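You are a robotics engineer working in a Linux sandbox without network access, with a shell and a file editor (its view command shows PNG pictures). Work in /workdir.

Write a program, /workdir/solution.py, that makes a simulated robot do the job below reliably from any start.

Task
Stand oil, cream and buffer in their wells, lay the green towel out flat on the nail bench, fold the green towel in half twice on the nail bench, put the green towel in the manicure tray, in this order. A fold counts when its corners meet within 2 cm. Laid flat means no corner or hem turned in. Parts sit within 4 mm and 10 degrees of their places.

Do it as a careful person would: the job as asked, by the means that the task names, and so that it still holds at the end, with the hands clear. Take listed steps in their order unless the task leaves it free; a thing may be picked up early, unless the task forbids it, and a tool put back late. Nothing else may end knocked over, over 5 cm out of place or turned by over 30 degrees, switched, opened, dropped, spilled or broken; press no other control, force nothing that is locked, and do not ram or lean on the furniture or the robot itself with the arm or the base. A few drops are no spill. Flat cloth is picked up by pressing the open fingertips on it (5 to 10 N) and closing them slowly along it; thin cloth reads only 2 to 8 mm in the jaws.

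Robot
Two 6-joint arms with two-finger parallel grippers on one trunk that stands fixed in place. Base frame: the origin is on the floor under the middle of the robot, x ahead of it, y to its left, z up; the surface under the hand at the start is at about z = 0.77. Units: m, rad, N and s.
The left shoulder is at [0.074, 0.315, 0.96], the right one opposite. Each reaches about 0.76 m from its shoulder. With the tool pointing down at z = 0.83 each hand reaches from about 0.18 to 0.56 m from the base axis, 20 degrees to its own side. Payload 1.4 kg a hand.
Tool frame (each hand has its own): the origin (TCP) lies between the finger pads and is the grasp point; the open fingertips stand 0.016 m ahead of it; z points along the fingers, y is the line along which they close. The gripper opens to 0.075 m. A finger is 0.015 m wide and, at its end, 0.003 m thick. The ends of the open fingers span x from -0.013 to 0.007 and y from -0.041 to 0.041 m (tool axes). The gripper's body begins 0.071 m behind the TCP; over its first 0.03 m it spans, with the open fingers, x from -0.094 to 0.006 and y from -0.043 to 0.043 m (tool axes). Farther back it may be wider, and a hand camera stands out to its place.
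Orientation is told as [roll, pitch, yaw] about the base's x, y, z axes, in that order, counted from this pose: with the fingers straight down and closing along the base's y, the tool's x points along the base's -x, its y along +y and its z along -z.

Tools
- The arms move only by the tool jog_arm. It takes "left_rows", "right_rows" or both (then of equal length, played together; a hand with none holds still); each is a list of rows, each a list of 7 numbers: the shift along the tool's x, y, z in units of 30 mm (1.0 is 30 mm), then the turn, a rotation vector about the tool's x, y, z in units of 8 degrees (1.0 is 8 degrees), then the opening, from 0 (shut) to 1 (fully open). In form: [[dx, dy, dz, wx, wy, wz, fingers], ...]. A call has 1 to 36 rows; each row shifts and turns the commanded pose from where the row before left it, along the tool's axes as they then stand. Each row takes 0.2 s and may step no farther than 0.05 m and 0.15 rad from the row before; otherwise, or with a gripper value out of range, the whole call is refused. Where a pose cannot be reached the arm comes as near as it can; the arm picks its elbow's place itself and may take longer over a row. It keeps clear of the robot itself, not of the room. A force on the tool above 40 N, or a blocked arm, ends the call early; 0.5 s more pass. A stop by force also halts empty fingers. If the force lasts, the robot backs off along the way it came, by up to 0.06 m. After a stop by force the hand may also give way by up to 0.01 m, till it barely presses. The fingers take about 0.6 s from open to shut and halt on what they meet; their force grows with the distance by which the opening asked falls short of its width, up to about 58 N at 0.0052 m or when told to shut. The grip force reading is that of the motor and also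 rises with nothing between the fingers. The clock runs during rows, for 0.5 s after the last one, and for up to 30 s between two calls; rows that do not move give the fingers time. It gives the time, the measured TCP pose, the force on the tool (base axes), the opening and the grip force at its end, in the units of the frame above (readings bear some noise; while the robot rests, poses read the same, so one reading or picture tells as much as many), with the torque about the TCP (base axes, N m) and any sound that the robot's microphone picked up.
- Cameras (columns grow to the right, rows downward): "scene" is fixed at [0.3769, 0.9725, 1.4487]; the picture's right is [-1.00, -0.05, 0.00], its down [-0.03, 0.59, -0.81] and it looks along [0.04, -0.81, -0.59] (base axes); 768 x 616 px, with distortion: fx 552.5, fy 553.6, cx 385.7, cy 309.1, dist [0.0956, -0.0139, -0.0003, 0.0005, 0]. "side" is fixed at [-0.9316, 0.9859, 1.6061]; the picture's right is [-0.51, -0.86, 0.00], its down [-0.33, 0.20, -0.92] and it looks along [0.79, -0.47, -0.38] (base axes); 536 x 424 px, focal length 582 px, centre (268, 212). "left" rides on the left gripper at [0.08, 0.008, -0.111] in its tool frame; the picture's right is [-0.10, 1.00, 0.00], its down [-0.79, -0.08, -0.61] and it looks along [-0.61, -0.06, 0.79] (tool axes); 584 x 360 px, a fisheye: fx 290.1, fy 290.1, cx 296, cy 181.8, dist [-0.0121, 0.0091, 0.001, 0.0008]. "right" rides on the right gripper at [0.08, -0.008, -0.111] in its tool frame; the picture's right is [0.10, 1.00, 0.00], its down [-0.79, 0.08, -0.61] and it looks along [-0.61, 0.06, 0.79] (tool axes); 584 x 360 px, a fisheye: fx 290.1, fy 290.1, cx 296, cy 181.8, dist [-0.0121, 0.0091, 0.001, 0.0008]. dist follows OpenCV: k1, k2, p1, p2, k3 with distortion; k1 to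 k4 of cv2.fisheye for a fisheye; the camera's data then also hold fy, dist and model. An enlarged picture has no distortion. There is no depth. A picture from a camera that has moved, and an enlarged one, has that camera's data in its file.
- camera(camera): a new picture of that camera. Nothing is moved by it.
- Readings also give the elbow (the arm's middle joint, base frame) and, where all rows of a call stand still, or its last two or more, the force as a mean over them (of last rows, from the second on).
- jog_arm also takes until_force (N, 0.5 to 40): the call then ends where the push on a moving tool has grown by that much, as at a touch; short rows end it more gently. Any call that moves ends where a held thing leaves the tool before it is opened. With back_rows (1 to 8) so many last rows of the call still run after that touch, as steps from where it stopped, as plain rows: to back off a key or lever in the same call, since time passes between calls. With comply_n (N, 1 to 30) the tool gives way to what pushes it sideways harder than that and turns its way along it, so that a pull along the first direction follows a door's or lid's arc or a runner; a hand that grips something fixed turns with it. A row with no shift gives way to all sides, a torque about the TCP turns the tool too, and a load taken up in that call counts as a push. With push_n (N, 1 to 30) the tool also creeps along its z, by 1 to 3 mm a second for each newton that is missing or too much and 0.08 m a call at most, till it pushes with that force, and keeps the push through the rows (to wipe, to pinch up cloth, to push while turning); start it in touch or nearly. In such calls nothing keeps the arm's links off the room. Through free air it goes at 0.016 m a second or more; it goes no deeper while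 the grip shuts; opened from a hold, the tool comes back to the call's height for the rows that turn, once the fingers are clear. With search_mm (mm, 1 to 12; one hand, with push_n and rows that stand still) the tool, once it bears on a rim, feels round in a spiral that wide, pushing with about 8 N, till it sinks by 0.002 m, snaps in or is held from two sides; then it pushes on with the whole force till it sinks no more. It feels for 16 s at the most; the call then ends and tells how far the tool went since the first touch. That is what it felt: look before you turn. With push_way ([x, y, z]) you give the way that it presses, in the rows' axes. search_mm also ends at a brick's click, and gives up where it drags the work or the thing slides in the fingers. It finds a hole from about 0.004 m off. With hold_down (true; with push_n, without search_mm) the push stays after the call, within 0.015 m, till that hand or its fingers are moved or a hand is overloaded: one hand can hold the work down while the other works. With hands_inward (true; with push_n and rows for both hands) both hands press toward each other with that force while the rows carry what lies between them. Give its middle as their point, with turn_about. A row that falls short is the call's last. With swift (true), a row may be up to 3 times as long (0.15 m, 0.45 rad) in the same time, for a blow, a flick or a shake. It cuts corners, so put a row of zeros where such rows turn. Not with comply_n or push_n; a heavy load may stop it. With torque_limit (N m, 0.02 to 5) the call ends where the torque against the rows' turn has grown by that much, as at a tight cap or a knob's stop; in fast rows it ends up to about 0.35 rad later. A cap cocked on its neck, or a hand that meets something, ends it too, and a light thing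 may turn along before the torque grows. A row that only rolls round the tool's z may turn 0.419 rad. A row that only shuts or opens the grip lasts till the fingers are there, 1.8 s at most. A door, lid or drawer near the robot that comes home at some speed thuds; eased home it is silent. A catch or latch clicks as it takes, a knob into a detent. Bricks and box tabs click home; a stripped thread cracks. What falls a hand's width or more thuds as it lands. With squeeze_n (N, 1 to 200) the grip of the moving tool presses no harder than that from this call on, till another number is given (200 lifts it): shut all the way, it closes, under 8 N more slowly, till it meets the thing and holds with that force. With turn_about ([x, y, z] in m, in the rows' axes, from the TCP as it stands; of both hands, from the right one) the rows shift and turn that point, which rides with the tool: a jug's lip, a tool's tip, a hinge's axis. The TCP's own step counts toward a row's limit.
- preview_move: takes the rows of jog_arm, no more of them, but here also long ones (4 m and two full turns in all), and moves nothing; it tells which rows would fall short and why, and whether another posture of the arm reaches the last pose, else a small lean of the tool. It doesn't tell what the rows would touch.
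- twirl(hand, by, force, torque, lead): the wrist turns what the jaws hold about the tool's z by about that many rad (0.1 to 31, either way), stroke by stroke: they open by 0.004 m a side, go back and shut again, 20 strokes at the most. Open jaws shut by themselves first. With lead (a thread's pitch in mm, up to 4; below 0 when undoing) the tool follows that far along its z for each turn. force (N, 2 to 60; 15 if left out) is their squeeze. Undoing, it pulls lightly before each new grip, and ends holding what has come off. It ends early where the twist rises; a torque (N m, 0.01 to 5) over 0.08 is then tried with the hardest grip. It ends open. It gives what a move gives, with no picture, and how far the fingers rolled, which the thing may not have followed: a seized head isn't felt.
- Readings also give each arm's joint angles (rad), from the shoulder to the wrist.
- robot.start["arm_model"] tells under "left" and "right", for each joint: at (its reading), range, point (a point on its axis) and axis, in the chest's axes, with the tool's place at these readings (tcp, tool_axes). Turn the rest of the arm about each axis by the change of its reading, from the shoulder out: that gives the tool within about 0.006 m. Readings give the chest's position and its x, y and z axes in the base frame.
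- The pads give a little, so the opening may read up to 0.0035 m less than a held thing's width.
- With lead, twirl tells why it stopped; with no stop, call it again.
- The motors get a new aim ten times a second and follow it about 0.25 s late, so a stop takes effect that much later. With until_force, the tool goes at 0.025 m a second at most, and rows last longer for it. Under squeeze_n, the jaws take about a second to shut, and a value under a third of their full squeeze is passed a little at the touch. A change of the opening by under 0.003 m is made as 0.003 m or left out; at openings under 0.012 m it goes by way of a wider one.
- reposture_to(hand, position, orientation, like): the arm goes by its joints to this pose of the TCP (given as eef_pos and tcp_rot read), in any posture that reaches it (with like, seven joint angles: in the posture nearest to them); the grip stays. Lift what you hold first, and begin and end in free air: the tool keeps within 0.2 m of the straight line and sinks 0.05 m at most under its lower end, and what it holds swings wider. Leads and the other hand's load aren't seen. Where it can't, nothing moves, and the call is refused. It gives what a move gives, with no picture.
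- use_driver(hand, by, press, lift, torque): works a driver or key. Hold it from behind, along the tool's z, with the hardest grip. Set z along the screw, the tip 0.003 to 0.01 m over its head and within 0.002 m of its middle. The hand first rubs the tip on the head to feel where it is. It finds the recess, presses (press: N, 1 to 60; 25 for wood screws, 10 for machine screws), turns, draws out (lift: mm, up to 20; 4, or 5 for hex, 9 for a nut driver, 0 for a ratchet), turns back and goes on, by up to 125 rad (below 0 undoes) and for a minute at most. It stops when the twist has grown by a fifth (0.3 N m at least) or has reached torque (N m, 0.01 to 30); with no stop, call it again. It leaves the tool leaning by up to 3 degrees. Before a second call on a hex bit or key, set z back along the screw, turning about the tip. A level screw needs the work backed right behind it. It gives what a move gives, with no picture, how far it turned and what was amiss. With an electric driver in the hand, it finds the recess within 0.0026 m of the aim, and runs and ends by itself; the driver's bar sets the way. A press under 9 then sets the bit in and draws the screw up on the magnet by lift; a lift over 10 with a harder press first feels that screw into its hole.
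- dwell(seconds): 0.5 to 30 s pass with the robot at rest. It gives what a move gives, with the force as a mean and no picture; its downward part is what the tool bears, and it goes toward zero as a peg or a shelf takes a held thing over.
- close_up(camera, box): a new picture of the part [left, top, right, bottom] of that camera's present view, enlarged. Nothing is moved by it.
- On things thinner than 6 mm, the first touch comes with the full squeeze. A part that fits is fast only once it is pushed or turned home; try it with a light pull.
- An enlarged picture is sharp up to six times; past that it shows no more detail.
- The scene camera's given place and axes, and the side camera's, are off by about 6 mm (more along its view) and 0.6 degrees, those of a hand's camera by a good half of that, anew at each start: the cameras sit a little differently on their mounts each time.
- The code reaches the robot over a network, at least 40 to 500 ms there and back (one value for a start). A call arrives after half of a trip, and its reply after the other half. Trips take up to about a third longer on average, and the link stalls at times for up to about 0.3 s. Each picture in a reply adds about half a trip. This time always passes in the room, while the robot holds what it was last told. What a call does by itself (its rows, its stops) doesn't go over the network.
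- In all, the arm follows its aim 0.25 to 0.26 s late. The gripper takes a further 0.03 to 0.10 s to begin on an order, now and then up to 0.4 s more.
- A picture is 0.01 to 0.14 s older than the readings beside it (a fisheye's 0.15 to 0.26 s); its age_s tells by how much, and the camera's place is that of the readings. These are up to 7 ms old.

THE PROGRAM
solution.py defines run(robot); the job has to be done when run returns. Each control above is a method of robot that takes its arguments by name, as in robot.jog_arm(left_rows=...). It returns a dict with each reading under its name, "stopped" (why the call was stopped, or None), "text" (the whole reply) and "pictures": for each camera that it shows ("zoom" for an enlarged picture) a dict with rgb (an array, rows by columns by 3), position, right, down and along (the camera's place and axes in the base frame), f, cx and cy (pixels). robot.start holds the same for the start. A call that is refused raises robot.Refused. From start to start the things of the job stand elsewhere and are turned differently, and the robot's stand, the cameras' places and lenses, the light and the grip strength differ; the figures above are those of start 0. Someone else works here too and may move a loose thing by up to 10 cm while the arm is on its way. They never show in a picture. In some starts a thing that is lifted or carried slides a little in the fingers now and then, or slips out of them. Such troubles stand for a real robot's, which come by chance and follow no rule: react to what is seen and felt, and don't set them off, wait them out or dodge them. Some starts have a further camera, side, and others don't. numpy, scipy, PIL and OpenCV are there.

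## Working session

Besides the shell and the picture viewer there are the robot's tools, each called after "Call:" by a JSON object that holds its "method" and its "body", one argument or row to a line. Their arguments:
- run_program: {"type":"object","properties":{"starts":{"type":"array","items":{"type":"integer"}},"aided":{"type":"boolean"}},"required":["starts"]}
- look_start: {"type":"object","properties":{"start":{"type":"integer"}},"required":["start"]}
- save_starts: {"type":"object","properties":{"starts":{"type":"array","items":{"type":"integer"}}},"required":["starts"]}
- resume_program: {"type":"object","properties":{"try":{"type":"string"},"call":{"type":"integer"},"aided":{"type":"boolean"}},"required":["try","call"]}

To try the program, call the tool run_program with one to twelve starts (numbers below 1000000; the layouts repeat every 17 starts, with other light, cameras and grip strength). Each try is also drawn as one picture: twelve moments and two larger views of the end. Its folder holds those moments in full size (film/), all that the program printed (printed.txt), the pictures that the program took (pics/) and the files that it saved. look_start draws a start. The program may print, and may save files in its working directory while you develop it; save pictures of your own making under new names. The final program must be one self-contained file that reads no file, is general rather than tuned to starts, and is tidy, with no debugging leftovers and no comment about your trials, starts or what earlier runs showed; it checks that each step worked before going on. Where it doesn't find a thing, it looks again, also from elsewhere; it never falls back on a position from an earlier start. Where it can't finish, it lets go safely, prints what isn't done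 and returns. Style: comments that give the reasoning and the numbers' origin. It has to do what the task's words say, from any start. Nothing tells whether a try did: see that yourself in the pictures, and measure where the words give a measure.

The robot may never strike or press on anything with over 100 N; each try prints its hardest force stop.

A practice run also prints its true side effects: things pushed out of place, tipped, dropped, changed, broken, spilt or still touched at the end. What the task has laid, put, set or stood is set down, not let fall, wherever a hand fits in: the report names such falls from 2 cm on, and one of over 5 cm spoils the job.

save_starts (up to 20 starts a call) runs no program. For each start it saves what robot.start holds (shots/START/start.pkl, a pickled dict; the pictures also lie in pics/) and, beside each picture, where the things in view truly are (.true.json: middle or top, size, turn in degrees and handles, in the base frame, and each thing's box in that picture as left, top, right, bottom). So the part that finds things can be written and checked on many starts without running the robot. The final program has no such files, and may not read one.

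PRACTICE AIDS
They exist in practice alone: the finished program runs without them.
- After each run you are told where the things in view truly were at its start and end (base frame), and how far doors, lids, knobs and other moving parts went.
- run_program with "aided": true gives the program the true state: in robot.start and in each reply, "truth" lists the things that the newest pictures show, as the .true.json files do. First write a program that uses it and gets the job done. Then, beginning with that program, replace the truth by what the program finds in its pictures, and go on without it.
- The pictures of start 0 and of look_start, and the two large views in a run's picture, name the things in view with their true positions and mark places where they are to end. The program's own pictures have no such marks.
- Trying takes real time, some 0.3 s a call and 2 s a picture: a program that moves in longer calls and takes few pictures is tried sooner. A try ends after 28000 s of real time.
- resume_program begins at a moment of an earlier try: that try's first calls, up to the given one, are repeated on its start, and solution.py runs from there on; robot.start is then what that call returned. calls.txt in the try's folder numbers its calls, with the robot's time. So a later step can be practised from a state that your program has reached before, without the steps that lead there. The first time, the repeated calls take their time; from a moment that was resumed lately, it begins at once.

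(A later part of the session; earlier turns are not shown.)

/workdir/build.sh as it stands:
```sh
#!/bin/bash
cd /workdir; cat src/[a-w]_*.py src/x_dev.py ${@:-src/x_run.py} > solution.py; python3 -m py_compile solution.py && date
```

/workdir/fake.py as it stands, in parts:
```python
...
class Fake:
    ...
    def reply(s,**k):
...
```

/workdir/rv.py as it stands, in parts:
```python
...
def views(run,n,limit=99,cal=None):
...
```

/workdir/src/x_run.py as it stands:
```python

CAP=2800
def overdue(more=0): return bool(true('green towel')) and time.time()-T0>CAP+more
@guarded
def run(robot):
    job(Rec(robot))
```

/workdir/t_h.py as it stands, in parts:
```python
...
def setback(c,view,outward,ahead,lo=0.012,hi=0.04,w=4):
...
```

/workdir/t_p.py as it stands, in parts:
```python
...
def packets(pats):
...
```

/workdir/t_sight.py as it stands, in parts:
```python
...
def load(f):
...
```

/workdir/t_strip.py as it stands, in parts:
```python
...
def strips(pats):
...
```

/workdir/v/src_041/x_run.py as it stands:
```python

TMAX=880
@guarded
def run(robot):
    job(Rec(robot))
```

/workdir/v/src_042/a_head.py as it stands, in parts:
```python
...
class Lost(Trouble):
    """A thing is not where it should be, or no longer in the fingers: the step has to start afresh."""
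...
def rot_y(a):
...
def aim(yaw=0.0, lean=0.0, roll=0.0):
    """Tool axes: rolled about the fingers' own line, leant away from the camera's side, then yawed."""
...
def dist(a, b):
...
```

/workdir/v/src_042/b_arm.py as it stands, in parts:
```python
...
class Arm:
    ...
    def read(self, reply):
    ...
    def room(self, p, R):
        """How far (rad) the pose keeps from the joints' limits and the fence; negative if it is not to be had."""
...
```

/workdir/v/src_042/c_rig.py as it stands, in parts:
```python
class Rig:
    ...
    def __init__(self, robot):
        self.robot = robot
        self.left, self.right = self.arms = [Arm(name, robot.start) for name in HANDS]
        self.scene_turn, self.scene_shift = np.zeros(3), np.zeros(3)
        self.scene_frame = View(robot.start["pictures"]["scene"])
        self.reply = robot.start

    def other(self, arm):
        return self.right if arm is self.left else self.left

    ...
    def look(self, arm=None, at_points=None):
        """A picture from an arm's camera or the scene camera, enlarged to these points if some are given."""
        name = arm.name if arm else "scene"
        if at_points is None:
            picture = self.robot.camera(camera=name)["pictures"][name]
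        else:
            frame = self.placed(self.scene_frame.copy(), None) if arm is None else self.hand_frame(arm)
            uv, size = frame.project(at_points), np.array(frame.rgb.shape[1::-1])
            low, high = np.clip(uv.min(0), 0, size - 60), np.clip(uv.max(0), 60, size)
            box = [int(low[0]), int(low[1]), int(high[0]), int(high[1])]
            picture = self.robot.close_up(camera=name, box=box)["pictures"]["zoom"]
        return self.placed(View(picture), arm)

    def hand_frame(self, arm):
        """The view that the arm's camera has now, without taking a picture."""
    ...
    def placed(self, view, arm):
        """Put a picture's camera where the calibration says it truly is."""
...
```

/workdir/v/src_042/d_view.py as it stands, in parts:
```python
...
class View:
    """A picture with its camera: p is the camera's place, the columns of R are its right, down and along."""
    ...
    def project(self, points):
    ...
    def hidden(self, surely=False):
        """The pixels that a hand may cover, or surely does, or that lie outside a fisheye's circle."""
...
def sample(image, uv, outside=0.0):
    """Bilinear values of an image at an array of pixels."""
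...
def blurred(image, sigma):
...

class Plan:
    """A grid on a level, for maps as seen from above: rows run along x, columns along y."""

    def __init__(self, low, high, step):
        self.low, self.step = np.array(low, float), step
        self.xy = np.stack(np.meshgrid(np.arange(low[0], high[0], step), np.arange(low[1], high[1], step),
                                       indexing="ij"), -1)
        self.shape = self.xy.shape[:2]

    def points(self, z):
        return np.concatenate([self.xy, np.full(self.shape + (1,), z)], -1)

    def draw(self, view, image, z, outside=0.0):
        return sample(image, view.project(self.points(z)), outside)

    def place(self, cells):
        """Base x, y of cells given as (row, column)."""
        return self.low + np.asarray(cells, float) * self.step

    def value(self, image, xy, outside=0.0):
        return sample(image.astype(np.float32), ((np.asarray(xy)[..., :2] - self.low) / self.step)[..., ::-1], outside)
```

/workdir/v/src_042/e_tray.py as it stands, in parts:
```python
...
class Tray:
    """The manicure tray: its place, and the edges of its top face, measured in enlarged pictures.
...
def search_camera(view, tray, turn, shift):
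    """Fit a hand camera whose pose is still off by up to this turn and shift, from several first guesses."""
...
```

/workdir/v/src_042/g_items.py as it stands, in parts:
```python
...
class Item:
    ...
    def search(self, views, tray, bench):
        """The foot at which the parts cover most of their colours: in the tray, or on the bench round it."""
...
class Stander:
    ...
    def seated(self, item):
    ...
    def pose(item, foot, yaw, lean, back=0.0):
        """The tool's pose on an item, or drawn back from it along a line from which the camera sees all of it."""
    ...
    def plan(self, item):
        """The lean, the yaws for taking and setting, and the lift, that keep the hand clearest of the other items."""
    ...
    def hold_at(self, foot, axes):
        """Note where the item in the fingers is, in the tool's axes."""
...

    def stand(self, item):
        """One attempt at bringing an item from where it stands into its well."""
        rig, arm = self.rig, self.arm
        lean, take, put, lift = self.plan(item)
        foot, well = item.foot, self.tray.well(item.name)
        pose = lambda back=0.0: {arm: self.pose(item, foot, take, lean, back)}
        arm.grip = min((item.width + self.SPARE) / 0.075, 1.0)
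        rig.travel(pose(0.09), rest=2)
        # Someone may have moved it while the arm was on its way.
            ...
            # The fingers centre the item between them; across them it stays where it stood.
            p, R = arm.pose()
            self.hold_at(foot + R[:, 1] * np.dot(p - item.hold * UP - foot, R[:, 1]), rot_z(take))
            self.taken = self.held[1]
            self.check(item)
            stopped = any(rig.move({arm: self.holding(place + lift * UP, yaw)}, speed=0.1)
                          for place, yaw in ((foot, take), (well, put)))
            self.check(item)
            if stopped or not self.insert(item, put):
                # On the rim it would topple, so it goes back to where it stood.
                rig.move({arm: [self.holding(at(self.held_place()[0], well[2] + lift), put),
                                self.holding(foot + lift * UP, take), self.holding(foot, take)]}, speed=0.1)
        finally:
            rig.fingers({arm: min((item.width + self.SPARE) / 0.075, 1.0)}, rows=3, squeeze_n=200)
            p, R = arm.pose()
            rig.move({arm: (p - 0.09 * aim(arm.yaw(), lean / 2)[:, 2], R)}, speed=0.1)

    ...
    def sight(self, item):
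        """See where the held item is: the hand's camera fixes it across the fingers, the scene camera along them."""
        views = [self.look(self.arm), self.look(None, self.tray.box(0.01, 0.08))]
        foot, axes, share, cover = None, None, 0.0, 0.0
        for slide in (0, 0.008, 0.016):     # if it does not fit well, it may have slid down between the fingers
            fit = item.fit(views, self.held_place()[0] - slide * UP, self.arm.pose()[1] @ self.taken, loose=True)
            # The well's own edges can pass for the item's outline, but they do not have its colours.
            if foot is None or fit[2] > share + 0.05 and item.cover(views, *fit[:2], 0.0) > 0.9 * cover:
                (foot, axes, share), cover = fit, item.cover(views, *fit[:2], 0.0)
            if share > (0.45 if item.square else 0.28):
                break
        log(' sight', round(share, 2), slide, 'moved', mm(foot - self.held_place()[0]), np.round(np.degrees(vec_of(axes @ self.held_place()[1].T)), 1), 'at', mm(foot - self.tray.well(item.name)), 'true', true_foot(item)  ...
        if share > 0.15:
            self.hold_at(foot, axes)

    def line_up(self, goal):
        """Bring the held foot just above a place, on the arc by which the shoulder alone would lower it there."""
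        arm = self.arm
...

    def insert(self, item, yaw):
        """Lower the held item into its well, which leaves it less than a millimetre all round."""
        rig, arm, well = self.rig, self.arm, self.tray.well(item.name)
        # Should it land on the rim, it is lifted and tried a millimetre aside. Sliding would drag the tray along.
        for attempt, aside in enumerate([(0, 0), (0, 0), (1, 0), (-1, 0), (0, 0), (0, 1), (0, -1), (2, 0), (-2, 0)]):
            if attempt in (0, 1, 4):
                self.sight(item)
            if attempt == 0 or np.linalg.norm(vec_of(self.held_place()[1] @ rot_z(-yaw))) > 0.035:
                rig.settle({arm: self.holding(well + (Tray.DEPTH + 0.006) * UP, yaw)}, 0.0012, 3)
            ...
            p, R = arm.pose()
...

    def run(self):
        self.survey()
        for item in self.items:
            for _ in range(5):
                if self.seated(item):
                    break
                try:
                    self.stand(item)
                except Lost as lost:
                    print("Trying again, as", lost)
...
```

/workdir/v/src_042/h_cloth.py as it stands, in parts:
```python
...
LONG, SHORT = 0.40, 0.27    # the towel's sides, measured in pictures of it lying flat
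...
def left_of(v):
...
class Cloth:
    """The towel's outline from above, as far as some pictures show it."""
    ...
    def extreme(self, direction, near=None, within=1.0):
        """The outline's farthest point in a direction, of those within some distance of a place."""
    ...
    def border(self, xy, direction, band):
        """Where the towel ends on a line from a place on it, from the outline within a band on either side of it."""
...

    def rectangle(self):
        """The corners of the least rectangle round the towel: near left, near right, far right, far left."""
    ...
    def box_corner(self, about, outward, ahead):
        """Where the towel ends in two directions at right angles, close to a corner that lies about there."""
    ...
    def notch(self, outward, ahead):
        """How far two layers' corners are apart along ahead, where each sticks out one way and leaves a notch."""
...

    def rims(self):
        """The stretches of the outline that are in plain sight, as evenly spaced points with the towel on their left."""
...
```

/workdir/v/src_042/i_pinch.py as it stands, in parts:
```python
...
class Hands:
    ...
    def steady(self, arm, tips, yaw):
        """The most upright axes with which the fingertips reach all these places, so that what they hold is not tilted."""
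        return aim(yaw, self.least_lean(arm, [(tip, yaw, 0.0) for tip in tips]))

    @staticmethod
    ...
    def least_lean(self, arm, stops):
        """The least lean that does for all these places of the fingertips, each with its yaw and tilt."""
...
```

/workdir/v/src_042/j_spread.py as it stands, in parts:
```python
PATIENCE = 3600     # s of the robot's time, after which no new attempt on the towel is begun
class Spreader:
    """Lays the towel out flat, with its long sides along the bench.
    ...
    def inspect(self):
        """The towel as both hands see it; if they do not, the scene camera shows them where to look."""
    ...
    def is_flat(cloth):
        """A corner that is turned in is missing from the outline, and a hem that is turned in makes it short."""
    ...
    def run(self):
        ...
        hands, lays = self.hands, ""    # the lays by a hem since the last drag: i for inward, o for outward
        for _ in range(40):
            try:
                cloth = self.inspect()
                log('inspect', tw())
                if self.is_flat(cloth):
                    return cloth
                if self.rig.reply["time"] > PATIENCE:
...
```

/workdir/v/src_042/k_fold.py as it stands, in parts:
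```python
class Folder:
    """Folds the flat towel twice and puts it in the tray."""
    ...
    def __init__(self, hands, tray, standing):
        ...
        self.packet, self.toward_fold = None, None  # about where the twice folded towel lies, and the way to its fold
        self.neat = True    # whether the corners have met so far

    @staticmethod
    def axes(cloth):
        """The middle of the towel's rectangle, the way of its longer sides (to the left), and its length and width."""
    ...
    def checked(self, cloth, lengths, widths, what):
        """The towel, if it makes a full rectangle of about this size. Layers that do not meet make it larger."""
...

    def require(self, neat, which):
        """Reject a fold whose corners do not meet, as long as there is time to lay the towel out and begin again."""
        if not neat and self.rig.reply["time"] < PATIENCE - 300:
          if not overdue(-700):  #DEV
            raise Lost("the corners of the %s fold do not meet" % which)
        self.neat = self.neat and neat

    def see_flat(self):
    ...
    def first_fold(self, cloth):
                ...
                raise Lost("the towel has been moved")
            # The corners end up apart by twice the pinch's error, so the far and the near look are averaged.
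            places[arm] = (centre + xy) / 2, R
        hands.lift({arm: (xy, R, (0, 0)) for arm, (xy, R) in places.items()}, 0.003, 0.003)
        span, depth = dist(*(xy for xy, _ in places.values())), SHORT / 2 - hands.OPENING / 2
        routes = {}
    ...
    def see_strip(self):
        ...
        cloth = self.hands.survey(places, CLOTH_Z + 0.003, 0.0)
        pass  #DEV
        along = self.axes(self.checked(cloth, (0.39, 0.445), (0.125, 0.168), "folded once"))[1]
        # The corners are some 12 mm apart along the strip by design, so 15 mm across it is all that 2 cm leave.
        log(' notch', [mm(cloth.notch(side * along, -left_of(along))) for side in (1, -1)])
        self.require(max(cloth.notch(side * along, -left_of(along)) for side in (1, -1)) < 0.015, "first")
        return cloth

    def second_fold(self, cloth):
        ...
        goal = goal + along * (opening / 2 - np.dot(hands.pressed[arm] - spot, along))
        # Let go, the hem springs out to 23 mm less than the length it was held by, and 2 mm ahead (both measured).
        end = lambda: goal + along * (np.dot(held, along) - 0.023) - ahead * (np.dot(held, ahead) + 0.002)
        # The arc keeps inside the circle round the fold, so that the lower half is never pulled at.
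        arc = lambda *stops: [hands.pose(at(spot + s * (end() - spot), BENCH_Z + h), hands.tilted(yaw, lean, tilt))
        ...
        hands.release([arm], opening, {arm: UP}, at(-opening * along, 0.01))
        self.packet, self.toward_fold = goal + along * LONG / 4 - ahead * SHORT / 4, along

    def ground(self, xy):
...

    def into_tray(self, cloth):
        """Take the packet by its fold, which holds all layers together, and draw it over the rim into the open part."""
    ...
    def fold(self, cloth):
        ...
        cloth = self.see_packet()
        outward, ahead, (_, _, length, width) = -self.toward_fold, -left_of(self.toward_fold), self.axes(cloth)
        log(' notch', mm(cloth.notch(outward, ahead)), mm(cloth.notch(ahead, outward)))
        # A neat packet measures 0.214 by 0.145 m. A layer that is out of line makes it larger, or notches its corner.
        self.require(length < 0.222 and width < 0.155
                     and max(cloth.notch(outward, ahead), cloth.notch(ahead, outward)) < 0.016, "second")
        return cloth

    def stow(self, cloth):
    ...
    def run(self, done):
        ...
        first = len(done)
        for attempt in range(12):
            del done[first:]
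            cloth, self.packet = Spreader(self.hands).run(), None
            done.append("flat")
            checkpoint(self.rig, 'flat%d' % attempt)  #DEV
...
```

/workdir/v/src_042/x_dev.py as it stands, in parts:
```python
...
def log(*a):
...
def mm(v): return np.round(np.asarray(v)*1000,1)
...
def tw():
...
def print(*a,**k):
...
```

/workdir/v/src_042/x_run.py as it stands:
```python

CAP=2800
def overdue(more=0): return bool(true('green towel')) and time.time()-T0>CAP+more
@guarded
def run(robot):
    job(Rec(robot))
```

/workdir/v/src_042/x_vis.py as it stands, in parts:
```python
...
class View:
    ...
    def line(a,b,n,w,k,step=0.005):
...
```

```bash
cd /workdir; cat > ed.py <<'E'
def sub(f,a,b):
    s=open('src/'+f).read(); assert s.count(a)==1,(f,a,s.count(a)); open('src/'+f,'w').write(s.replace(a,b))
sub('c_rig.py','''        self.reply = robot.start

''','''        self.reply = robot.start
        self.gains = {}     # for each camera, what takes its colour cast out

''')
sub('c_rig.py','''        return self.placed(View(picture), arm)

''','''        view = View(picture)
        if name not in self.gains:
            self.gains[name] = white_balance(view.rgb[-60:-15, 230:360] if arm else view.rgb)
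        view.rgb = view.rgb * self.gains[name]
        return self.placed(view, arm)

''')
sub('d_view.py','''class Plan:''','''def white_balance(rgb):
    """Gains that take a strong cast out, given the gripper's grey body or a picture of the whole room.

    Sound cameras show both within a tenth of this warm grey, and the tests for colours allow for that much.
    """
    colour = np.median((rgb + 1.0) / (rgb[..., 1:2] + 1.0), axis=(0, 1))
    cast = np.log(colour / [1.1, 1.0, 0.91])
    return np.exp(-cast * np.clip(abs(cast).max() / 0.1 - 1, 0, 1)).astype(np.float32)


class Plan:''')
sub('h_cloth.py','''    def rims(self):''','''    def setback(self, view, outward, ahead):
        """How far the top layer ends short of a corner, going outward: its hem casts a sharp shadow on the next."""
        steps, lines = np.arange(-0.04, 0.004, 0.0005), np.arange(0.014, 0.044, 0.002)
        corner = self.box_corner(self.extreme(outward + ahead), outward, ahead)
        xy = corner + steps[:, None] * outward - lines[:, None, None] * ahead
        shade = sample(np.log(blurred(view.rgb, 0.7).sum(-1) + 30), view.project(np.insert(xy, 2, self.z, -1)))
        # Within 2 mm, a hem darkens the towel by a tenth or more and a ripple by less than half of that.
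        drop, within = shade[:, :-4] - shade[:, 4:], self.plan.value(self.inside, xy[:, 4:]) > 0.001
        hem = drop > np.maximum(0.06, 0.5 * (drop * within).max(1, keepdims=True))
        return -np.median(steps[1 + np.argmax(hem | ~within, 1)])

    def rims(self):''')
sub('h_cloth.py','''    def rectangle(self):''','''    def breadth(self, xy, direction, band):
        """The distance between the towel's two borders on a line."""
        return dist(self.border(xy, direction, band), self.border(xy, -direction, band))

    def rectangle(self):''')
E
python3 ed.py; ./build.sh >/dev/null; cat > t_h2.py <<'E'
from t_p import *
from t_strip import strips
seen=set()
for r,k,vs,zm,C in packets(['03[5-9]_*','04*']):
    if C[0,1]>0.05 or r in seen: continue
    seen.add(r)
    c=S.Cloth(vs,S.BENCH_Z+0.014); mid,along,L,W=S.Folder.axes(c); out=-along; ah=-S.left_of(along)
    P=(C[:,:2]@np.c_[out,ah])*1000; o=np.argsort(C[:,2]); b=o[0]; order=[b,3-b,(3-b)^1,b^1]; P=P[order]
    print(r,'gap %4.0f %4.0f'%tuple(P[1:].max(0)-P[3]),'| %.1f %.1f'%(1e3*c.setback(vs[1],out,ah),1e3*c.setback(vs[1],ah,out)),'notch %.0f %.0f'%(1e3*c.notch(out,ah),1e3*c.notch(ah,out)))
for r,k,vs,C,C0,fs in strips(['038_*','04[0-2]_*']):
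    c=S.Cloth(vs,S.CLOTH_Z+0.003); mid,along,L,W=S.Folder.axes(c); ah=-S.left_of(along); ss=[]
    for side in (1,-1):
        idx=np.argsort(C0[:,1]*side)[2:]; b,t=idx[np.argsort(C0[idx,0])]; ss.append(np.round((C[t,:2]-C[b,:2])@np.c_[-along,ah]*1e3).tolist())
    print(r,k,'s,e',ss,'| %.1f'%(1e3*c.setback(vs[0],along,ah)),'ac %.1f %.1f'%(1e3*c.setback(vs[0],ah,along),1e3*c.setback(vs[1],ah,-along)),'notch %.0f %.0f'%(1e3*c.notch(along,ah),1e3*c.notch(-along,ah)),'w',[round(1e3*c.breadth(mid+s*0.18*along,ah,0.015),1) for s in (1,-1)])
# white balance on the odd camera
for n in (6,7,8,9,10):
    v=load(glob.glob('runs/042_start87/s%03d*'%n)[0])
    if n==6: g=S.white_balance(v.rgb[-60:-15,230:360]); print(g, S.white_balance(load(glob.glob('runs/042_start87/s001*')[0]).rgb))
    v.rgb=v.rgb*g; print(S.search_camera(v,S.Tray([0.466,0.37],-np.pi/2),0.2,0.03)[0])
E
python3 t_h2.py
```

```text
037_start17 gap   16   18 | 12.0 6.5 notch 3 2
037_start20 gap    0   22 | 16.5 7.5 notch 3 25
037_start31 gap   14    5 | 9.5 1.0 notch 10 11
037_start32 gap    1    8 | 1.5 4.0 notch 4 2
038_start51 gap   12    4 | 8.5 4.0 notch 9 8
038_start52 gap   15    7 | 14.0 10.0 notch -0 1
038_start57 gap   20    0 | 18.5 3.0 notch 13 20
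038_start61 gap   12   29 | 10.0 28.0 notch -0 0
038_start64 gap    9    0 | 8.0 2.0 notch 10 8
039_start52 gap   11   20 | 15.0 19.5 notch -0 0
040_start52 gap   11    4 | 10.0 4.5 notch 1 1
041_start68 gap   30    0 | 25.0 3.5 notch 1 26
041_start83 gap   10   10 | 6.5 2.5 notch 4 2
042_start89 gap   19   10 | 16.5 7.0 notch 2 1
042_start92 gap   12    4 | 10.5 3.0 notch 8 9
042_start93 gap    8    8 | 10.5 4.5 notch 1 1
042_start97 gap   18    3 | 14.5 4.5 notch 5 2
042_start99 gap    8    9 | 9.0 2.5 notch -0 0
038_start51 61 s,e [[13.0, 1.0], [6.0, 16.0]] | 15.0 ac 1.0 1.0 notch 5 1 w [130.5, 126.2]
038_start52 58 s,e [[9.0, 11.0], [10.0, 5.0]] | 8.0 ac 1.5 2.5 notch 9 1 w [133.2, 133.8]
038_start57 72 s,e [[-1.0, -8.0], [-1.0, 9.0]] | 2.5 ac 2.5 1.5 notch 2 -0 w [135.0, 136.3]
038_start61 71 s,e [[12.0, 26.0], [13.0, 9.0]] | 11.0 ac 2.5 1.0 notch 20 1 w [139.5, 130.6]
038_start64 72 s,e [[9.0, -7.0], [11.0, -7.0]] | 9.5 ac 4.0 3.0 notch 2 3 w [132.3, 127.8]
040_start52 6 s,e [[15.0, 13.0], [16.0, -8.0]] | 13.0 ac 1.5 4.0 notch 14 2 w [136.1, 134.2]
041_start68 61 s,e [[12.0, 18.0], [14.0, -1.0]] | 12.0 ac 1.5 1.0 notch 18 1 w [133.5, 129.9]
041_start68 98 s,e [[-2.0, -11.0], [-4.0, 10.0]] | 2.5 ac 4.0 2.0 notch 2 1 w [132.0, 129.4]
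041_start77 90 s,e [[16.0, 3.0], [14.0, -27.0]] | 13.0 ac 1.5 21.5 notch 8 19 w [137.7, 138.8]
041_start79 79 s,e [[19.0, 14.0], [17.0, -8.0]] | 16.0 ac 1.5 4.0 notch 20 4 w [139.4, 133.0]
041_start83 80 s,e [[9.0, 5.0], [5.0, 11.0]] | 7.0 ac 3.0 2.0 notch 8 3 w [136.7, 131.6]
041_start84 95 s,e [[18.0, 13.0], [16.0, -32.0]] | 16.5 ac 3.0 26.5 notch 12 25 w [120.0, 143.3]
042_start101 84 s,e [[11.0, 13.0], [12.0, 3.0]] | 10.5 ac 1.5 1.0 notch 17 3 w [134.0, 131.7]
042_start89 99 s,e [[4.0, 7.0], [1.0, 28.0]] | 4.5 ac 1.5 2.0 notch 2 1 w [135.4, 144.8]
042_start90 72 s,e [[18.0, 17.0], [18.0, 3.0]] | 16.5 ac 1.5 1.5 notch 17 1 w [131.9, 134.1]
042_start90 107 s,e [[6.0, 12.0], [4.0, 15.0]] | 7.0 ac 1.5 1.5 notch 12 4 w [131.3, 129.5]
042_start92 84 s,e [[15.0, 1.0], [8.0, 9.0]] | 12.5 ac 1.0 1.5 notch 6 -0 w [135.7, 133.9]
042_start93 57 s,e [[7.0, 8.0], [10.0, 4.0]] | 8.0 ac 2.5 1.5 notch 10 1 w [134.9, 135.8]
042_start97 63 s,e [[4.0, 3.0], [2.0, 14.0]] | 5.5 ac 1.0 1.5 notch 6 1 w [136.0, 128.8]
042_start99 97 s,e [[6.0, 7.0], [5.0, 11.0]] | 4.0 ac 1.0 1.0 notch 5 1 w [133.5, 130.3]
[1.278 1.    0.91 ] [1. 1. 1.]
336
252
253
272
385
```

```bash
cd /workdir; cat > ed.py <<'E'
def sub(f,a,b):
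    s=open('src/'+f).read(); assert s.count(a)==1,(f,a,s.count(a)); open('src/'+f,'w').write(s.replace(a,b))
k='k_fold.py'
sub(k,'''        self.neat = True    # whether the corners have met so far
''','''        self.neat = True    # whether the corners have met so far
        self.stagger = 0.0  # how far the halves of the first fold have slid along each other
        self.covered = None     # the corner that the second fold was laid on
''')
sub(k,'''    def require(self, neat, which):
        """Reject a fold whose corners do not meet, as long as there is time to lay the towel out and begin again."""
        if not neat and self.rig.reply["time"] < PATIENCE - 300:
          if not overdue(-700):  #DEV
            raise Lost("the corners of the %s fold do not meet" % which)
        self.neat = self.neat and neat
''','''    def require(self, apart, which):
        """Reject a fold whose corners are too far apart, as long as there is time to lay the towel out again.

        The task allows 20 mm, and the pictures tell the distance to within about 3 mm.
        """
        print("The corners of the %s fold lie about %.0f mm apart." % (which, 1000 * apart))
        if apart > 0.019 and self.rig.reply["time"] < PATIENCE - 400:
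            raise Lost("the corners do not meet")
        self.neat = self.neat and apart < 0.02
''')
sub(k,'''            # The corners end up apart by twice the pinch's error, so the far and the near look are averaged.
            places[arm] = (centre + xy) / 2, R
''','''            # The corners end up apart by twice the pinch's error, so the far and the near look are averaged.
            # The upper half comes down about 7 mm farther than the lower one, so it is made that much shorter.
            places[arm] = (centre + xy) / 2 + 0.003 * ahead, R
''')
sub(k,'''        pass  #DEV
        along = self.axes(self.checked(cloth, (0.39, 0.445), (0.125, 0.168), "folded once"))[1]
        # The corners are some 12 mm apart along the strip by design, so 15 mm across it is all that 2 cm leave.
        log(' notch', [mm(cloth.notch(side * along, -left_of(along))) for side in (1, -1)])
        self.require(max(cloth.notch(side * along, -left_of(along)) for side in (1, -1)) < 0.015, "first")
        return cloth
''','''        middle, along, _, _ = self.axes(self.checked(cloth, (0.39, 0.445), (0.125, 0.168), "folded once"))
        ahead, across = -left_of(along), []
        self.stagger = cloth.setback(cloth.views[0], along, ahead)
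        for view, outward in zip(cloth.views, (along, -along)):
            # A lower corner that falls short may be hidden. It still widens the strip's end beyond 0.132 m,
            # by half as much; but as the fold's bulge varies, only a width over 0.14 m tells.
            width = cloth.breadth(middle + 0.18 * outward, ahead, 0.015)
            across += [cloth.notch(outward, ahead) - 0.001, cloth.setback(view, ahead, outward) + 0.005,
                       (width > 0.14) * 2.4 * (width - 0.132)]
        self.require(np.hypot(self.stagger + 0.001, max(across)), "first")
        return cloth
''')
sub(k,'''        # Let go, the hem springs out to 23 mm less than the length it was held by, and 2 mm ahead (both measured).
        end = lambda: goal + along * (np.dot(held, along) - 0.023) - ahead * (np.dot(held, ahead) + 0.002)
''','''        # Let go, the hem springs out to 17 mm less than the length it was held by, and 1 mm ahead (both measured).
        end = lambda: goal + along * (np.dot(held, along) - 0.017) - ahead * (np.dot(held, ahead) + 0.001)
''')
sub(k,'''        self.packet, self.toward_fold = goal + along * LONG / 4 - ahead * SHORT / 4, along
''','''        self.packet, self.toward_fold, self.covered = goal + along * LONG / 4 - ahead * SHORT / 4, along, goal
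''')
sub(k,'''        outward, ahead, (_, _, length, width) = -self.toward_fold, -left_of(self.toward_fold), self.axes(cloth)
        log(' notch', mm(cloth.notch(outward, ahead)), mm(cloth.notch(ahead, outward)))
        # A neat packet measures 0.214 by 0.145 m. A layer that is out of line makes it larger, or notches its corner.
        self.require(length < 0.222 and width < 0.155
                     and max(cloth.notch(outward, ahead), cloth.notch(ahead, outward)) < 0.016, "second")
        return cloth
''','''        self.require(self.scatter(cloth), "second")
        return cloth
''')
sub(k,'''    def into_tray(self, cloth):''','''    def scatter(self, cloth):
        """How far apart the packet's four corners are at the most."""
        outward, ahead, view = -self.toward_fold, -left_of(self.toward_fold), cloth.views[-1]
        # The top layer's corner is in plain sight. Seen aslant, its height adds 4 mm to a notch that it makes.
        top = np.hypot(cloth.setback(view, outward, ahead) + 0.0015,
                       max(cloth.setback(view, ahead, outward), cloth.notch(outward, ahead) - 0.004))
        # The lowest one lies a stagger behind the covered corner. That has slid a little with the upper half,
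        # by 3.5 mm and 0.3 of what this ends beyond its first place (measured).
        corner = cloth.box_corner(cloth.extreme(outward + ahead), outward, ahead)
        beyond = 0.7 * np.dot(corner - self.covered, outward) - 0.0035
        # A neat packet measures 0.214 by 0.145 m, and a half that is out of line adds to that.
        excess = max(np.subtract(self.axes(cloth)[2:], (0.214, 0.145)))
        return max(top, np.hypot(self.stagger + beyond, 0.007), 2 * excess, cloth.notch(ahead, outward))

    def into_tray(self, cloth):''')
sub(k,'''            cloth, self.packet = Spreader(self.hands).run(), None
''','''            cloth, self.packet = Spreader(self.hands).run(anew=attempt > 0), None
''')
sub('j_spread.py','''    def run(self):
        """Returns the towel lying flat."""
''','''    def run(self, anew):
        """Returns the towel lying flat. If it is to be laid anew, the way it lies now does not count."""
''')
sub('j_spread.py','''        for _ in range(40):
            try:
                cloth = self.inspect()
                log('inspect', tw())
                if self.is_flat(cloth):
''','''        for attempt in range(40):
            try:
                cloth = self.inspect()
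                log('inspect', tw())
                if self.is_flat(cloth) and (attempt or not anew):
''')
sub('i_pinch.py','''        return aim(yaw, self.least_lean(arm, [(tip, yaw, 0.0) for tip in tips]))
''','''        # Tilted outward by 0.12 rad, the arm reaches 3 cm farther, and one fingertip stands 6 mm above the other.
        for tilt, lean in itertools.product((0, 0.04, 0.08, 0.12), np.arange(0, self.MOST_LEAN, 0.025)):
            R = rot_y(-tilt) @ aim(yaw, lean)
            if min(arm.room(*self.pose(tip, R)) for tip in tips) > 0.02:
                return R
        raise Lost("a place is out of the %s arm's reach" % arm.name)
''')
g='g_items.py'
sub(g,'''        """See where the held item is: the hand's camera fixes it across the fingers, the scene camera along them."""
''','''        """See where the held item is: the hand's camera fixes it across the fingers, the scene camera along them.

        Returns whether it was made out.
        """
''')
sub(g,'''            self.hold_at(foot, axes)

    def line_up''','''            self.hold_at(foot, axes)
        return share > 0.15

    def line_up''')
sub(g,'''    def insert(self, item, yaw):''','''    def insert(self, item, yaw):''')
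sub(g,'''            if attempt in (0, 1, 4):
                self.sight(item)
''','''            if attempt in (1, 4):
                self.sight(item)
''')
sub(g,'''            if stopped or not self.insert(item, put):
''','''            # What cannot be made out in the fingers may have slid far down, so it is first taken afresh.
            if stopped or not self.sight(item) and wary or not self.insert(item, put):
''')
sub(g,'''    def stand(self, item):''','''    def stand(self, item, wary):''')
sub(g,'''            for _ in range(5):
                if self.seated(item):
                    break
                try:
                    self.stand(item)
''','''            for attempt in range(5):
                if self.seated(item):
                    break
                try:
                    self.stand(item, wary=attempt == 0)
''')
E
python3 ed.py; ./build.sh; cat fake.py | head -60; grep -n "Spreader(" src/*.py
```

```text
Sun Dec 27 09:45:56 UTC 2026
"""A stand-in robot for dry runs: ideal kinematics, no physics. Pictures show a fixed green polygon."""
import sys, pickle, json, numpy as np, cv2, os
from scipy.spatial.transform import Rotation
import solution as S
GAP=[0.0045]
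class Fake:
    class Refused(Exception): pass
    def __init__(s,i,poly=None):
        s.start=pickle.load(open(f'/workdir/shots/{i}/start.pkl','rb'))
        s.truth=json.load(open(f'/workdir/shots/{i}/pics/000_scene.true.json'))['things']; s.start['truth']=s.truth
        s.arms={n:S.Arm(n,s.start) for n in S.HANDS}; s.cmd={n:a.reading for n,a in s.arms.items()}
        s.pose=dict(s.cmd); s.gap={n:0.075 for n in S.HANDS}; s.t=0; s.poly=poly; s.rel={}; s.trace=[]
        for n in S.HANDS:
            v=S.View(s.start['pictures'][n]); p,R=s.cmd[n]; s.rel[n]=(R.T@(v.p-p),R.T@v.R)
    def reply(s,**k):
        r=dict(stopped=None,time=s.t,truth=s.truth,**k)
        for n,(p,R) in s.pose.items():
            ch=s.arms[n].chain; q=ch.solve(p,R); a=np.zeros(7); a[ch.USED]=(q-ch.zero)*ch.sign
            r.update({n+'_eef_pos':list(p),n+'_tcp_rot':list(Rotation.from_matrix(R@S.DOWN.T).as_euler('xyz')),n+'_joint angles':list(a),n+'_opening':s.gap[n],n+'_contact_force':[0,0,0],n+'_moment':[0,0,0]})
        return r
    def jog_arm(s,**k):
        for n in S.HANDS:
            rows=k.get(n+'_rows')
            if not rows: continue
            assert len(rows)<=36
            ch=s.arms[n].chain; q=ch.solve(*s.pose[n])
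            for r in rows:
                p,R=s.cmd[n]; assert np.linalg.norm(r[:3])*0.03<=0.05 and np.linalg.norm(r[3:6])*np.radians(8)<=0.15 and 0<=r[6]<=1,r
                s.cmd[n]=(p+R@np.array(r[:3])*0.03,R@S.rot_vec(np.radians(8)*np.array(r[3:6])))
                c=ch.solve(*s.cmd[n])-S.Arm.SAG; q=np.clip(q,c-S.Arm.PLAY,c+S.Arm.PLAY)
                p,R=ch.pose(q); p[2]+=max(0,0.773-(p+R@S.TIP)[2]); s.pose[n]=(p,R); s.gap[n]=max(GAP[0],r[6]*0.075); s.trace.append((n,p,R,s.gap[n]))
        s.t+=0.2*max(len(k.get(n+'_rows') or []) for n in S.HANDS)+0.7
        return s.reply()
    def dwell(s,seconds): s.t+=seconds; return s.reply()
    def shot(s,n):
        pic=dict(s.start['pictures'][n])
        if n!='scene':
            p,R=s.pose[n]; pic['position']=p+R@s.rel[n][0]; pic['right'],pic['down'],pic['along']=(R@s.rel[n][1]).T
        v=S.View(pic); im=np.empty_like(v.rgb); im[:]=(200,150,90)
        P=np.concatenate([np.linspace(a,b,30) for a,b in zip(s.poly,np.roll(s.poly,-1,0))]); 
        cv2.fillPoly(im,[(np.clip(v.project(np.c_[P,np.full(len(P),0.773)]),-3e3,3e3)*16).astype(np.int32)],(80,130,80),cv2.LINE_AA,4); pic['rgb']=im; return pic
    def camera(s,camera): return dict(pictures={camera:s.shot(camera)},truth=s.truth)
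    def close_up(s,camera,box): return dict(pictures={'zoom':s.shot(camera)},truth=s.truth)
def go(i,fn=None):
    d='/tmp/fk%d'%i; os.makedirs(d,exist_ok=True); os.chdir(d); os.system('rm -f '+d+'/*')
    f=Fake(i); b=[t for t in f.truth if t['name']=='nail bench'][0]['top']; tr=[t for t in f.truth if t['name']=='manicure tray'][0]
    e=b[0]-0.215; m=min((tr['centre'][1]-0.145+b[1]-0.26)/2,b[1]-0.02)
    f.poly=np.array([[e+0.02,m-0.2],[e+0.29,m-0.2],[e+0.29,m+0.2],[e+0.02,m+0.2]])
    S.keepview=lambda v,t:v; S.SNAP=False
    rig=S.RIG[0]=S.Rig(S.Rec(f)); tray=S.Tray(tr['centre'][:2],np.radians(tr['yaw'])); B=S.Bench.__new__(S.Bench); B.edge,B.middle,B.mirror_end,B.tray_side=e,m,b[1]+0.26,tray.box(0)[:,1].min()
    B.extractor=S.Solid([e+0.33,b[1]-0.41],0.845,(0.11,0.153))
    for a in rig.arms: a.fence=np.array([tray.p[0]+0.158,B.mirror_end])
    its=S.items()
    for it in its: it.foot,it.yaw=tray.well(it.name),tray.yaw
    hands=S.Hands(rig,B,[B.extractor]+tray.solids()+[it.solid() for it in its]); f.tray=tray; S.track_tray=lambda rig,tray:(rig.park(),(tray,None))[1]; S.checkpoint=lambda *a,**k:0; S.true=lambda *a:None
    fn(f,hands)
    for nm,so in (('ext',hands.solids[:1]),('tray',hands.solids[1:5]),('items',hands.solids[5:])):
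        cl=min((round(1000*S.clearance(S.hand_points(p,R,g),so)),n[0],np.round(p-B.place(0,0),2).tolist()) for n,p,R,g in f.trace[::2])
        if cl[0]<20: print(' ',nm,cl,end='')
    print('  time',round(f.t))
src/k_fold.py:48:        cloth = Spreader(self.hands).inspect()
src/k_fold.py:297:            cloth, self.packet = Spreader(self.hands).run(anew=attempt > 0), None
src/x_f1.py:8:    hands=Hands(rig,bench,tray.solids()+[bench.extractor]); return rig,tray,bench,hands,Spreader(hands)
src/x_f2.py:8:    hands=Hands(rig,bench,tray.solids()+[bench.extractor]); return rig,tray,bench,hands,Spreader(hands)
src/x_f3.py:8:    hands=Hands(rig,bench,tray.solids()+[bench.extractor]); return rig,tray,bench,hands,Spreader(hands)
src/x_f4.py:8:    hands=Hands(rig,bench,tray.solids()+[bench.extractor]); return rig,tray,bench,hands,Spreader(hands)
src/x_f5.py:8:    hands=Hands(rig,bench,tray.solids()+[bench.extractor]); return rig,tray,bench,hands,Spreader(hands)
```

```bash
cd /workdir; sed -i 's/for attempt in range(12):/for attempt in range(20):/' src/k_fold.py; for r in runs/042_* runs/041_*; do echo $r $(grep -m1 "checkpoint stood" $r/log.txt | cut -c1-12) / $(grep -m1 "checkpoint flat0" $r/log.txt | cut -c1-12) / $(tail -1 $r/log.txt); done; sed -n 60,120p fake.py; cat > t_g.py <<'E'
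from t_p import *
from t_strip import strips
import types
class Rg: reply={'time':1e9}
def mk():
    F=S.Folder.__new__(S.Folder); F.rig=Rg; Rg.arms=[types.SimpleNamespace(side=1).__class__ and type('A',(),dict(side=s))() for s in (1,-1)]; F.home=np.zeros(2); F.neat=True; F.out=[]
    F.require=lambda a,w:F.out.append(round(a*1e3,1)); F.checked=lambda c,*a:c; return F
st={}
for r,k,vs,C,C0,fs in strips(['038_*','04[0-2]_*']):
    F=mk(); F.hands=types.SimpleNamespace(survey=lambda p,z,y:S.Cloth(vs,z)); F.see_strip(); st[r]=F.stagger
    d=sorted(S.dist(a[:2],b[:2]) for a,b in itertools.combinations(C,2))[1]; print(r,'strip est',F.out,'true %.1f'%(d*1e3))
seen=set()
for r,k,vs,zm,C in packets(['038_*','04*']):
    if C[0,1]>0.05 or r in seen: continue
    seen.add(r); F=mk(); F.stagger=st[r]; c=S.Cloth(vs,S.BENCH_Z+0.014); F.toward_fold=F.axes(c)[1]
    g=[l for l in open('runs/'+r+'/log.txt') if ' goal [' in l]; F.covered=np.array([float(x) for x in re.search(r'goal \[(.*?)\]',g[-1]).group(1).split()])/1000
    print(r,'packet est %.1f'%(F.scatter(c)*1e3),'true %.1f'%(1e3*max(S.dist(a[:2],b[:2]) for a in C for b in C)))
E
./build.sh; python3 t_g.py
```

```text
runs/042_start101 330.2 724 / 688.7 2005 / 972.7 2878 #536 end
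runs/042_start85 / / 116.5 268 #64 end
runs/042_start87 / / 185.1 430 #64 end
runs/042_start88 / / 162.4 312 #72 end
runs/042_start89 315.3 631 / 625.7 1679 / 942.6 2581 #431 end
runs/042_start90 231.3 481 / 514.9 1495 / 874.2 2710 #492 end
runs/042_start92 446.6 1012 / 678.8 1865 / 813.6 2352 #543 end
runs/042_start93 203.8 427 / 390.5 1187 / 512.2 1521 #282 end
runs/042_start94 238.5 517 / / 915.1 2900 #506 end
runs/042_start95 519.0 1026 / 763.8 1863 / 929.0 2278 #673 end
runs/042_start97 252.7 558 / 442.9 1205 / 565.9 1548 #334 end
runs/042_start99 241.5 499 / 659.5 2008 / 901.3 2734 #424 end
runs/041_start68 272.2 679 / 475.9 1611 / 853.4 3086 #500 end
runs/041_start73 253.7 663 / / 360.4 1158 #239 end
runs/041_start77 230.1 603 / 717.0 2581 / 896.0 3248 #477 end
runs/041_start79 276.8 674 / 638.0 2122 / 949.1 3370 #518 end
runs/041_start83 278.1 677 / 641.4 2139 / 774.5 2612 #408 end
runs/041_start84 341.5 853 / 734.3 2513 / 894.7 3160 #521 end
    print('  time',round(f.t))
def step(name,fn,*a):
    try: return fn(*a)
    except S.Trouble as t:
        import traceback; print('  ',name,repr(t),[(f.name,f.lineno) for f in traceback.extract_tb(t.__traceback__)][1:])
def rect(x0,x1,y0,y1): return np.array([[x0,y0],[x1,y0],[x1,y1],[x0,y1]])
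def spread(f,h):
    sp=S.Spreader(h); L,R=h.rig.arms; P=f.poly; B=h.bench; pl=lambda *uv: np.array([B.place(u,v)[:2] for u,v in uv])
    c=step('insp',sp.inspect); print('  flat',sp.is_flat(c),end=''); hem=sp.near_hem(c)
    for lay in (sp.lay_outward,sp.lay_inward):
        span=step('near',sp.take_hem,c,hem); step(lay.__name__,lay,span)
    print(' ',[l.split('hangs')[1].strip() for l in open('log.txt') if 'hangs' in l],end='')
    if EXP: return
    drag=sp.drag; lay=sp.join
    sv=h.survey
    def d():
        def s2(*a,**k):
            g=R.tip()[:2]; t=sp.trailing; n=S.left_of(t); f.poly=np.array([g-0.02*t+0.02*n,g-0.02*t-0.03*n,g+0.33*t-0.07*n,g+0.42*t,g+0.36*t+0.06*n]); return sv(*a,**k)
        h.survey=s2
        try: return drag()
        finally: h.survey=sv
    def l(*a):
        lay(*a); f.poly=pl((0.3,0.2),(0.06,0.08),(0.3,-0.19))
    sp.drag=d; sp.join=l
    for k in range(3):
        f.poly=pl((0.05,0.05),(0.05,-0.1),(0.22,-0.12),(0.2,0.08)); c=sp.inspect(); step('corner',sp.take_corner,c); step('open',sp.open_out); h.put_down()
    step('corner',sp.take_corner,sp.inspect()); h.carry({R:[(B.place(0.1,0,0.4),None)]}); h.put_down()
def fold(f,h):
    GAP[0]=0.008
    fo=S.Folder(h,f.tray,h.solids[-3:]); c=step('insp',fo.see_flat); marks=[len(f.trace)]
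    step('f1',fo.first_fold,c); marks.append(len(f.trace)); x,y=fo.home
    f.poly=rect(x-0.075,x+0.07,y-0.207,y+0.207); c=fo.see_strip(); step('f2',fo.second_fold,c); marks.append(len(f.trace))
    f.poly=rect(x-0.075,x+0.07,y-0.207,y-0.0); fo.packet=np.array([x,y-0.1]); fo.toward_fold=np.array([0,1.]); c=fo.see_packet()
    step('tray',fo.into_tray,c); marks.append(len(f.trace))
    x,y=f.tray.to_base(f.tray.OPEN_MIDDLE)[:2]; f.poly=rect(x-0.07,x+0.07,y-0.135,y+0.07); c=step('see',fo.see_packet)
    if c: print(' in',fo.in_tray(c),end=''); step('again',fo.into_tray,c)
    print('  lean',[[round(np.degrees(fn([np.arccos(-R[2,2]) for n,p,R,g in f.trace[a:b] if g<0.01] or [0]))) for fn in (min,max)] for a,b in zip(marks,marks[1:])],[l.split('way in')[1].strip() for l in open('log.txt') if 'way in' in l],end='')
S.overdue=lambda more=0:False
EXP=int(os.environ.get('EXP',0))
if __name__=='__main__':
    for i in map(int,sys.argv[2:]): print('start',i,end=''); go(i,globals()[sys.argv[1]])
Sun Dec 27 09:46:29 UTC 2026
038_start51 strip est [np.float64(17.1)] true 17.1
038_start52 strip est [np.float64(12.4)] true 14.1
038_start57 strip est [np.float64(8.3)] true 9.1
038_start61 strip est [np.float64(22.1)] true 28.6
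038_start64 strip est [np.float64(13.8)] true 13.0
040_start52 strip est [np.float64(19.3)] true 19.4
041_start68 strip est [np.float64(21.5)] true 21.6
041_start68 strip est [np.float64(9.7)] true 11.2
041_start77 strip est [np.float64(30.0)] true 30.5
041_start79 strip est [np.float64(25.6)] true 23.3
041_start83 strip est [np.float64(11.3)] true 12.5
041_start84 strip est [np.float64(36.0)] true 35.5
042_start101 strip est [np.float64(19.8)] true 17.0
042_start89 strip est [np.float64(31.2)] true 28.3
042_start90 strip est [np.float64(23.6)] true 24.8
042_start90 strip est [np.float64(13.8)] true 15.8
042_start92 strip est [np.float64(15.0)] true 15.0
042_start93 strip est [np.float64(12.4)] true 10.6
042_start97 strip est [np.float64(9.2)] true 14.3
042_start99 strip est [np.float64(7.8)] true 12.1
038_start51 packet est 14.5 true 15.8
038_start52 packet est 18.4 true 16.8
038_start57 packet est 27.7 true 27.7
038_start61 packet est 30.3 true 31.3
038_start64 packet est 15.9 true 17.2
040_start52 packet est 16.6 true 14.8
041_start68 packet est 26.7 true 32.7
041_start83 packet est 13.9 true 12.2
042_start89 packet est 19.3 true 29.6
042_start92 packet est 22.5 true 20.9
042_start93 packet est 18.0 true 17.1
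042_start97 packet est 16.6 true 18.0
042_start99 packet est 19.1 true 26.2
```

```bash
cd /workdir && ./build.sh && grep -n "PATIENCE" src/*.py && (timeout 200 python3 fake.py fold 10 0 1 2>&1 | tail -30)
```

```text
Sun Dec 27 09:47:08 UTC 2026
src/j_spread.py:3:PATIENCE = 3600     # s of the robot's time, after which no new attempt on the towel is begun
src/j_spread.py:207:                if self.rig.reply["time"] > PATIENCE:
src/k_fold.py:43:        if apart > 0.019 and self.rig.reply["time"] < PATIENCE - 400:
start 10The corners of the first fold lie about 32 mm apart.
Traceback (most recent call last):
  File "/workdir/fake.py", line 100, in <module>
    for i in map(int,sys.argv[2:]): print('start',i,end=''); go(i,globals()[sys.argv[1]])
                                                             ~~^^^^^^^^^^^^^^^^^^^^^^^^^^
  File "/workdir/fake.py", line 56, in go
    fn(f,hands)
    ~~^^^^^^^^^
  File "/workdir/fake.py", line 91, in fold
    f.poly=rect(x-0.075,x+0.07,y-0.207,y+0.207); c=fo.see_strip(); step('f2',fo.second_fold,c); marks.append(len(f.trace))
                                                   ~~~~~~~~~~~~^^
  File "/workdir/solution.py", line 2092, in see_strip
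    self.require(np.hypot(self.stagger + 0.001, max(across)), "first")
    ~~~~~~~~~~~~^^^^^^^^^^^^^^^^^^^^^^^^^^^^^^^^^^^^^^^^^^^^^^^^^^^^^^
  File "/workdir/solution.py", line 2030, in require
    raise Lost("the corners do not meet")
solution.Lost: the corners do not meet
```

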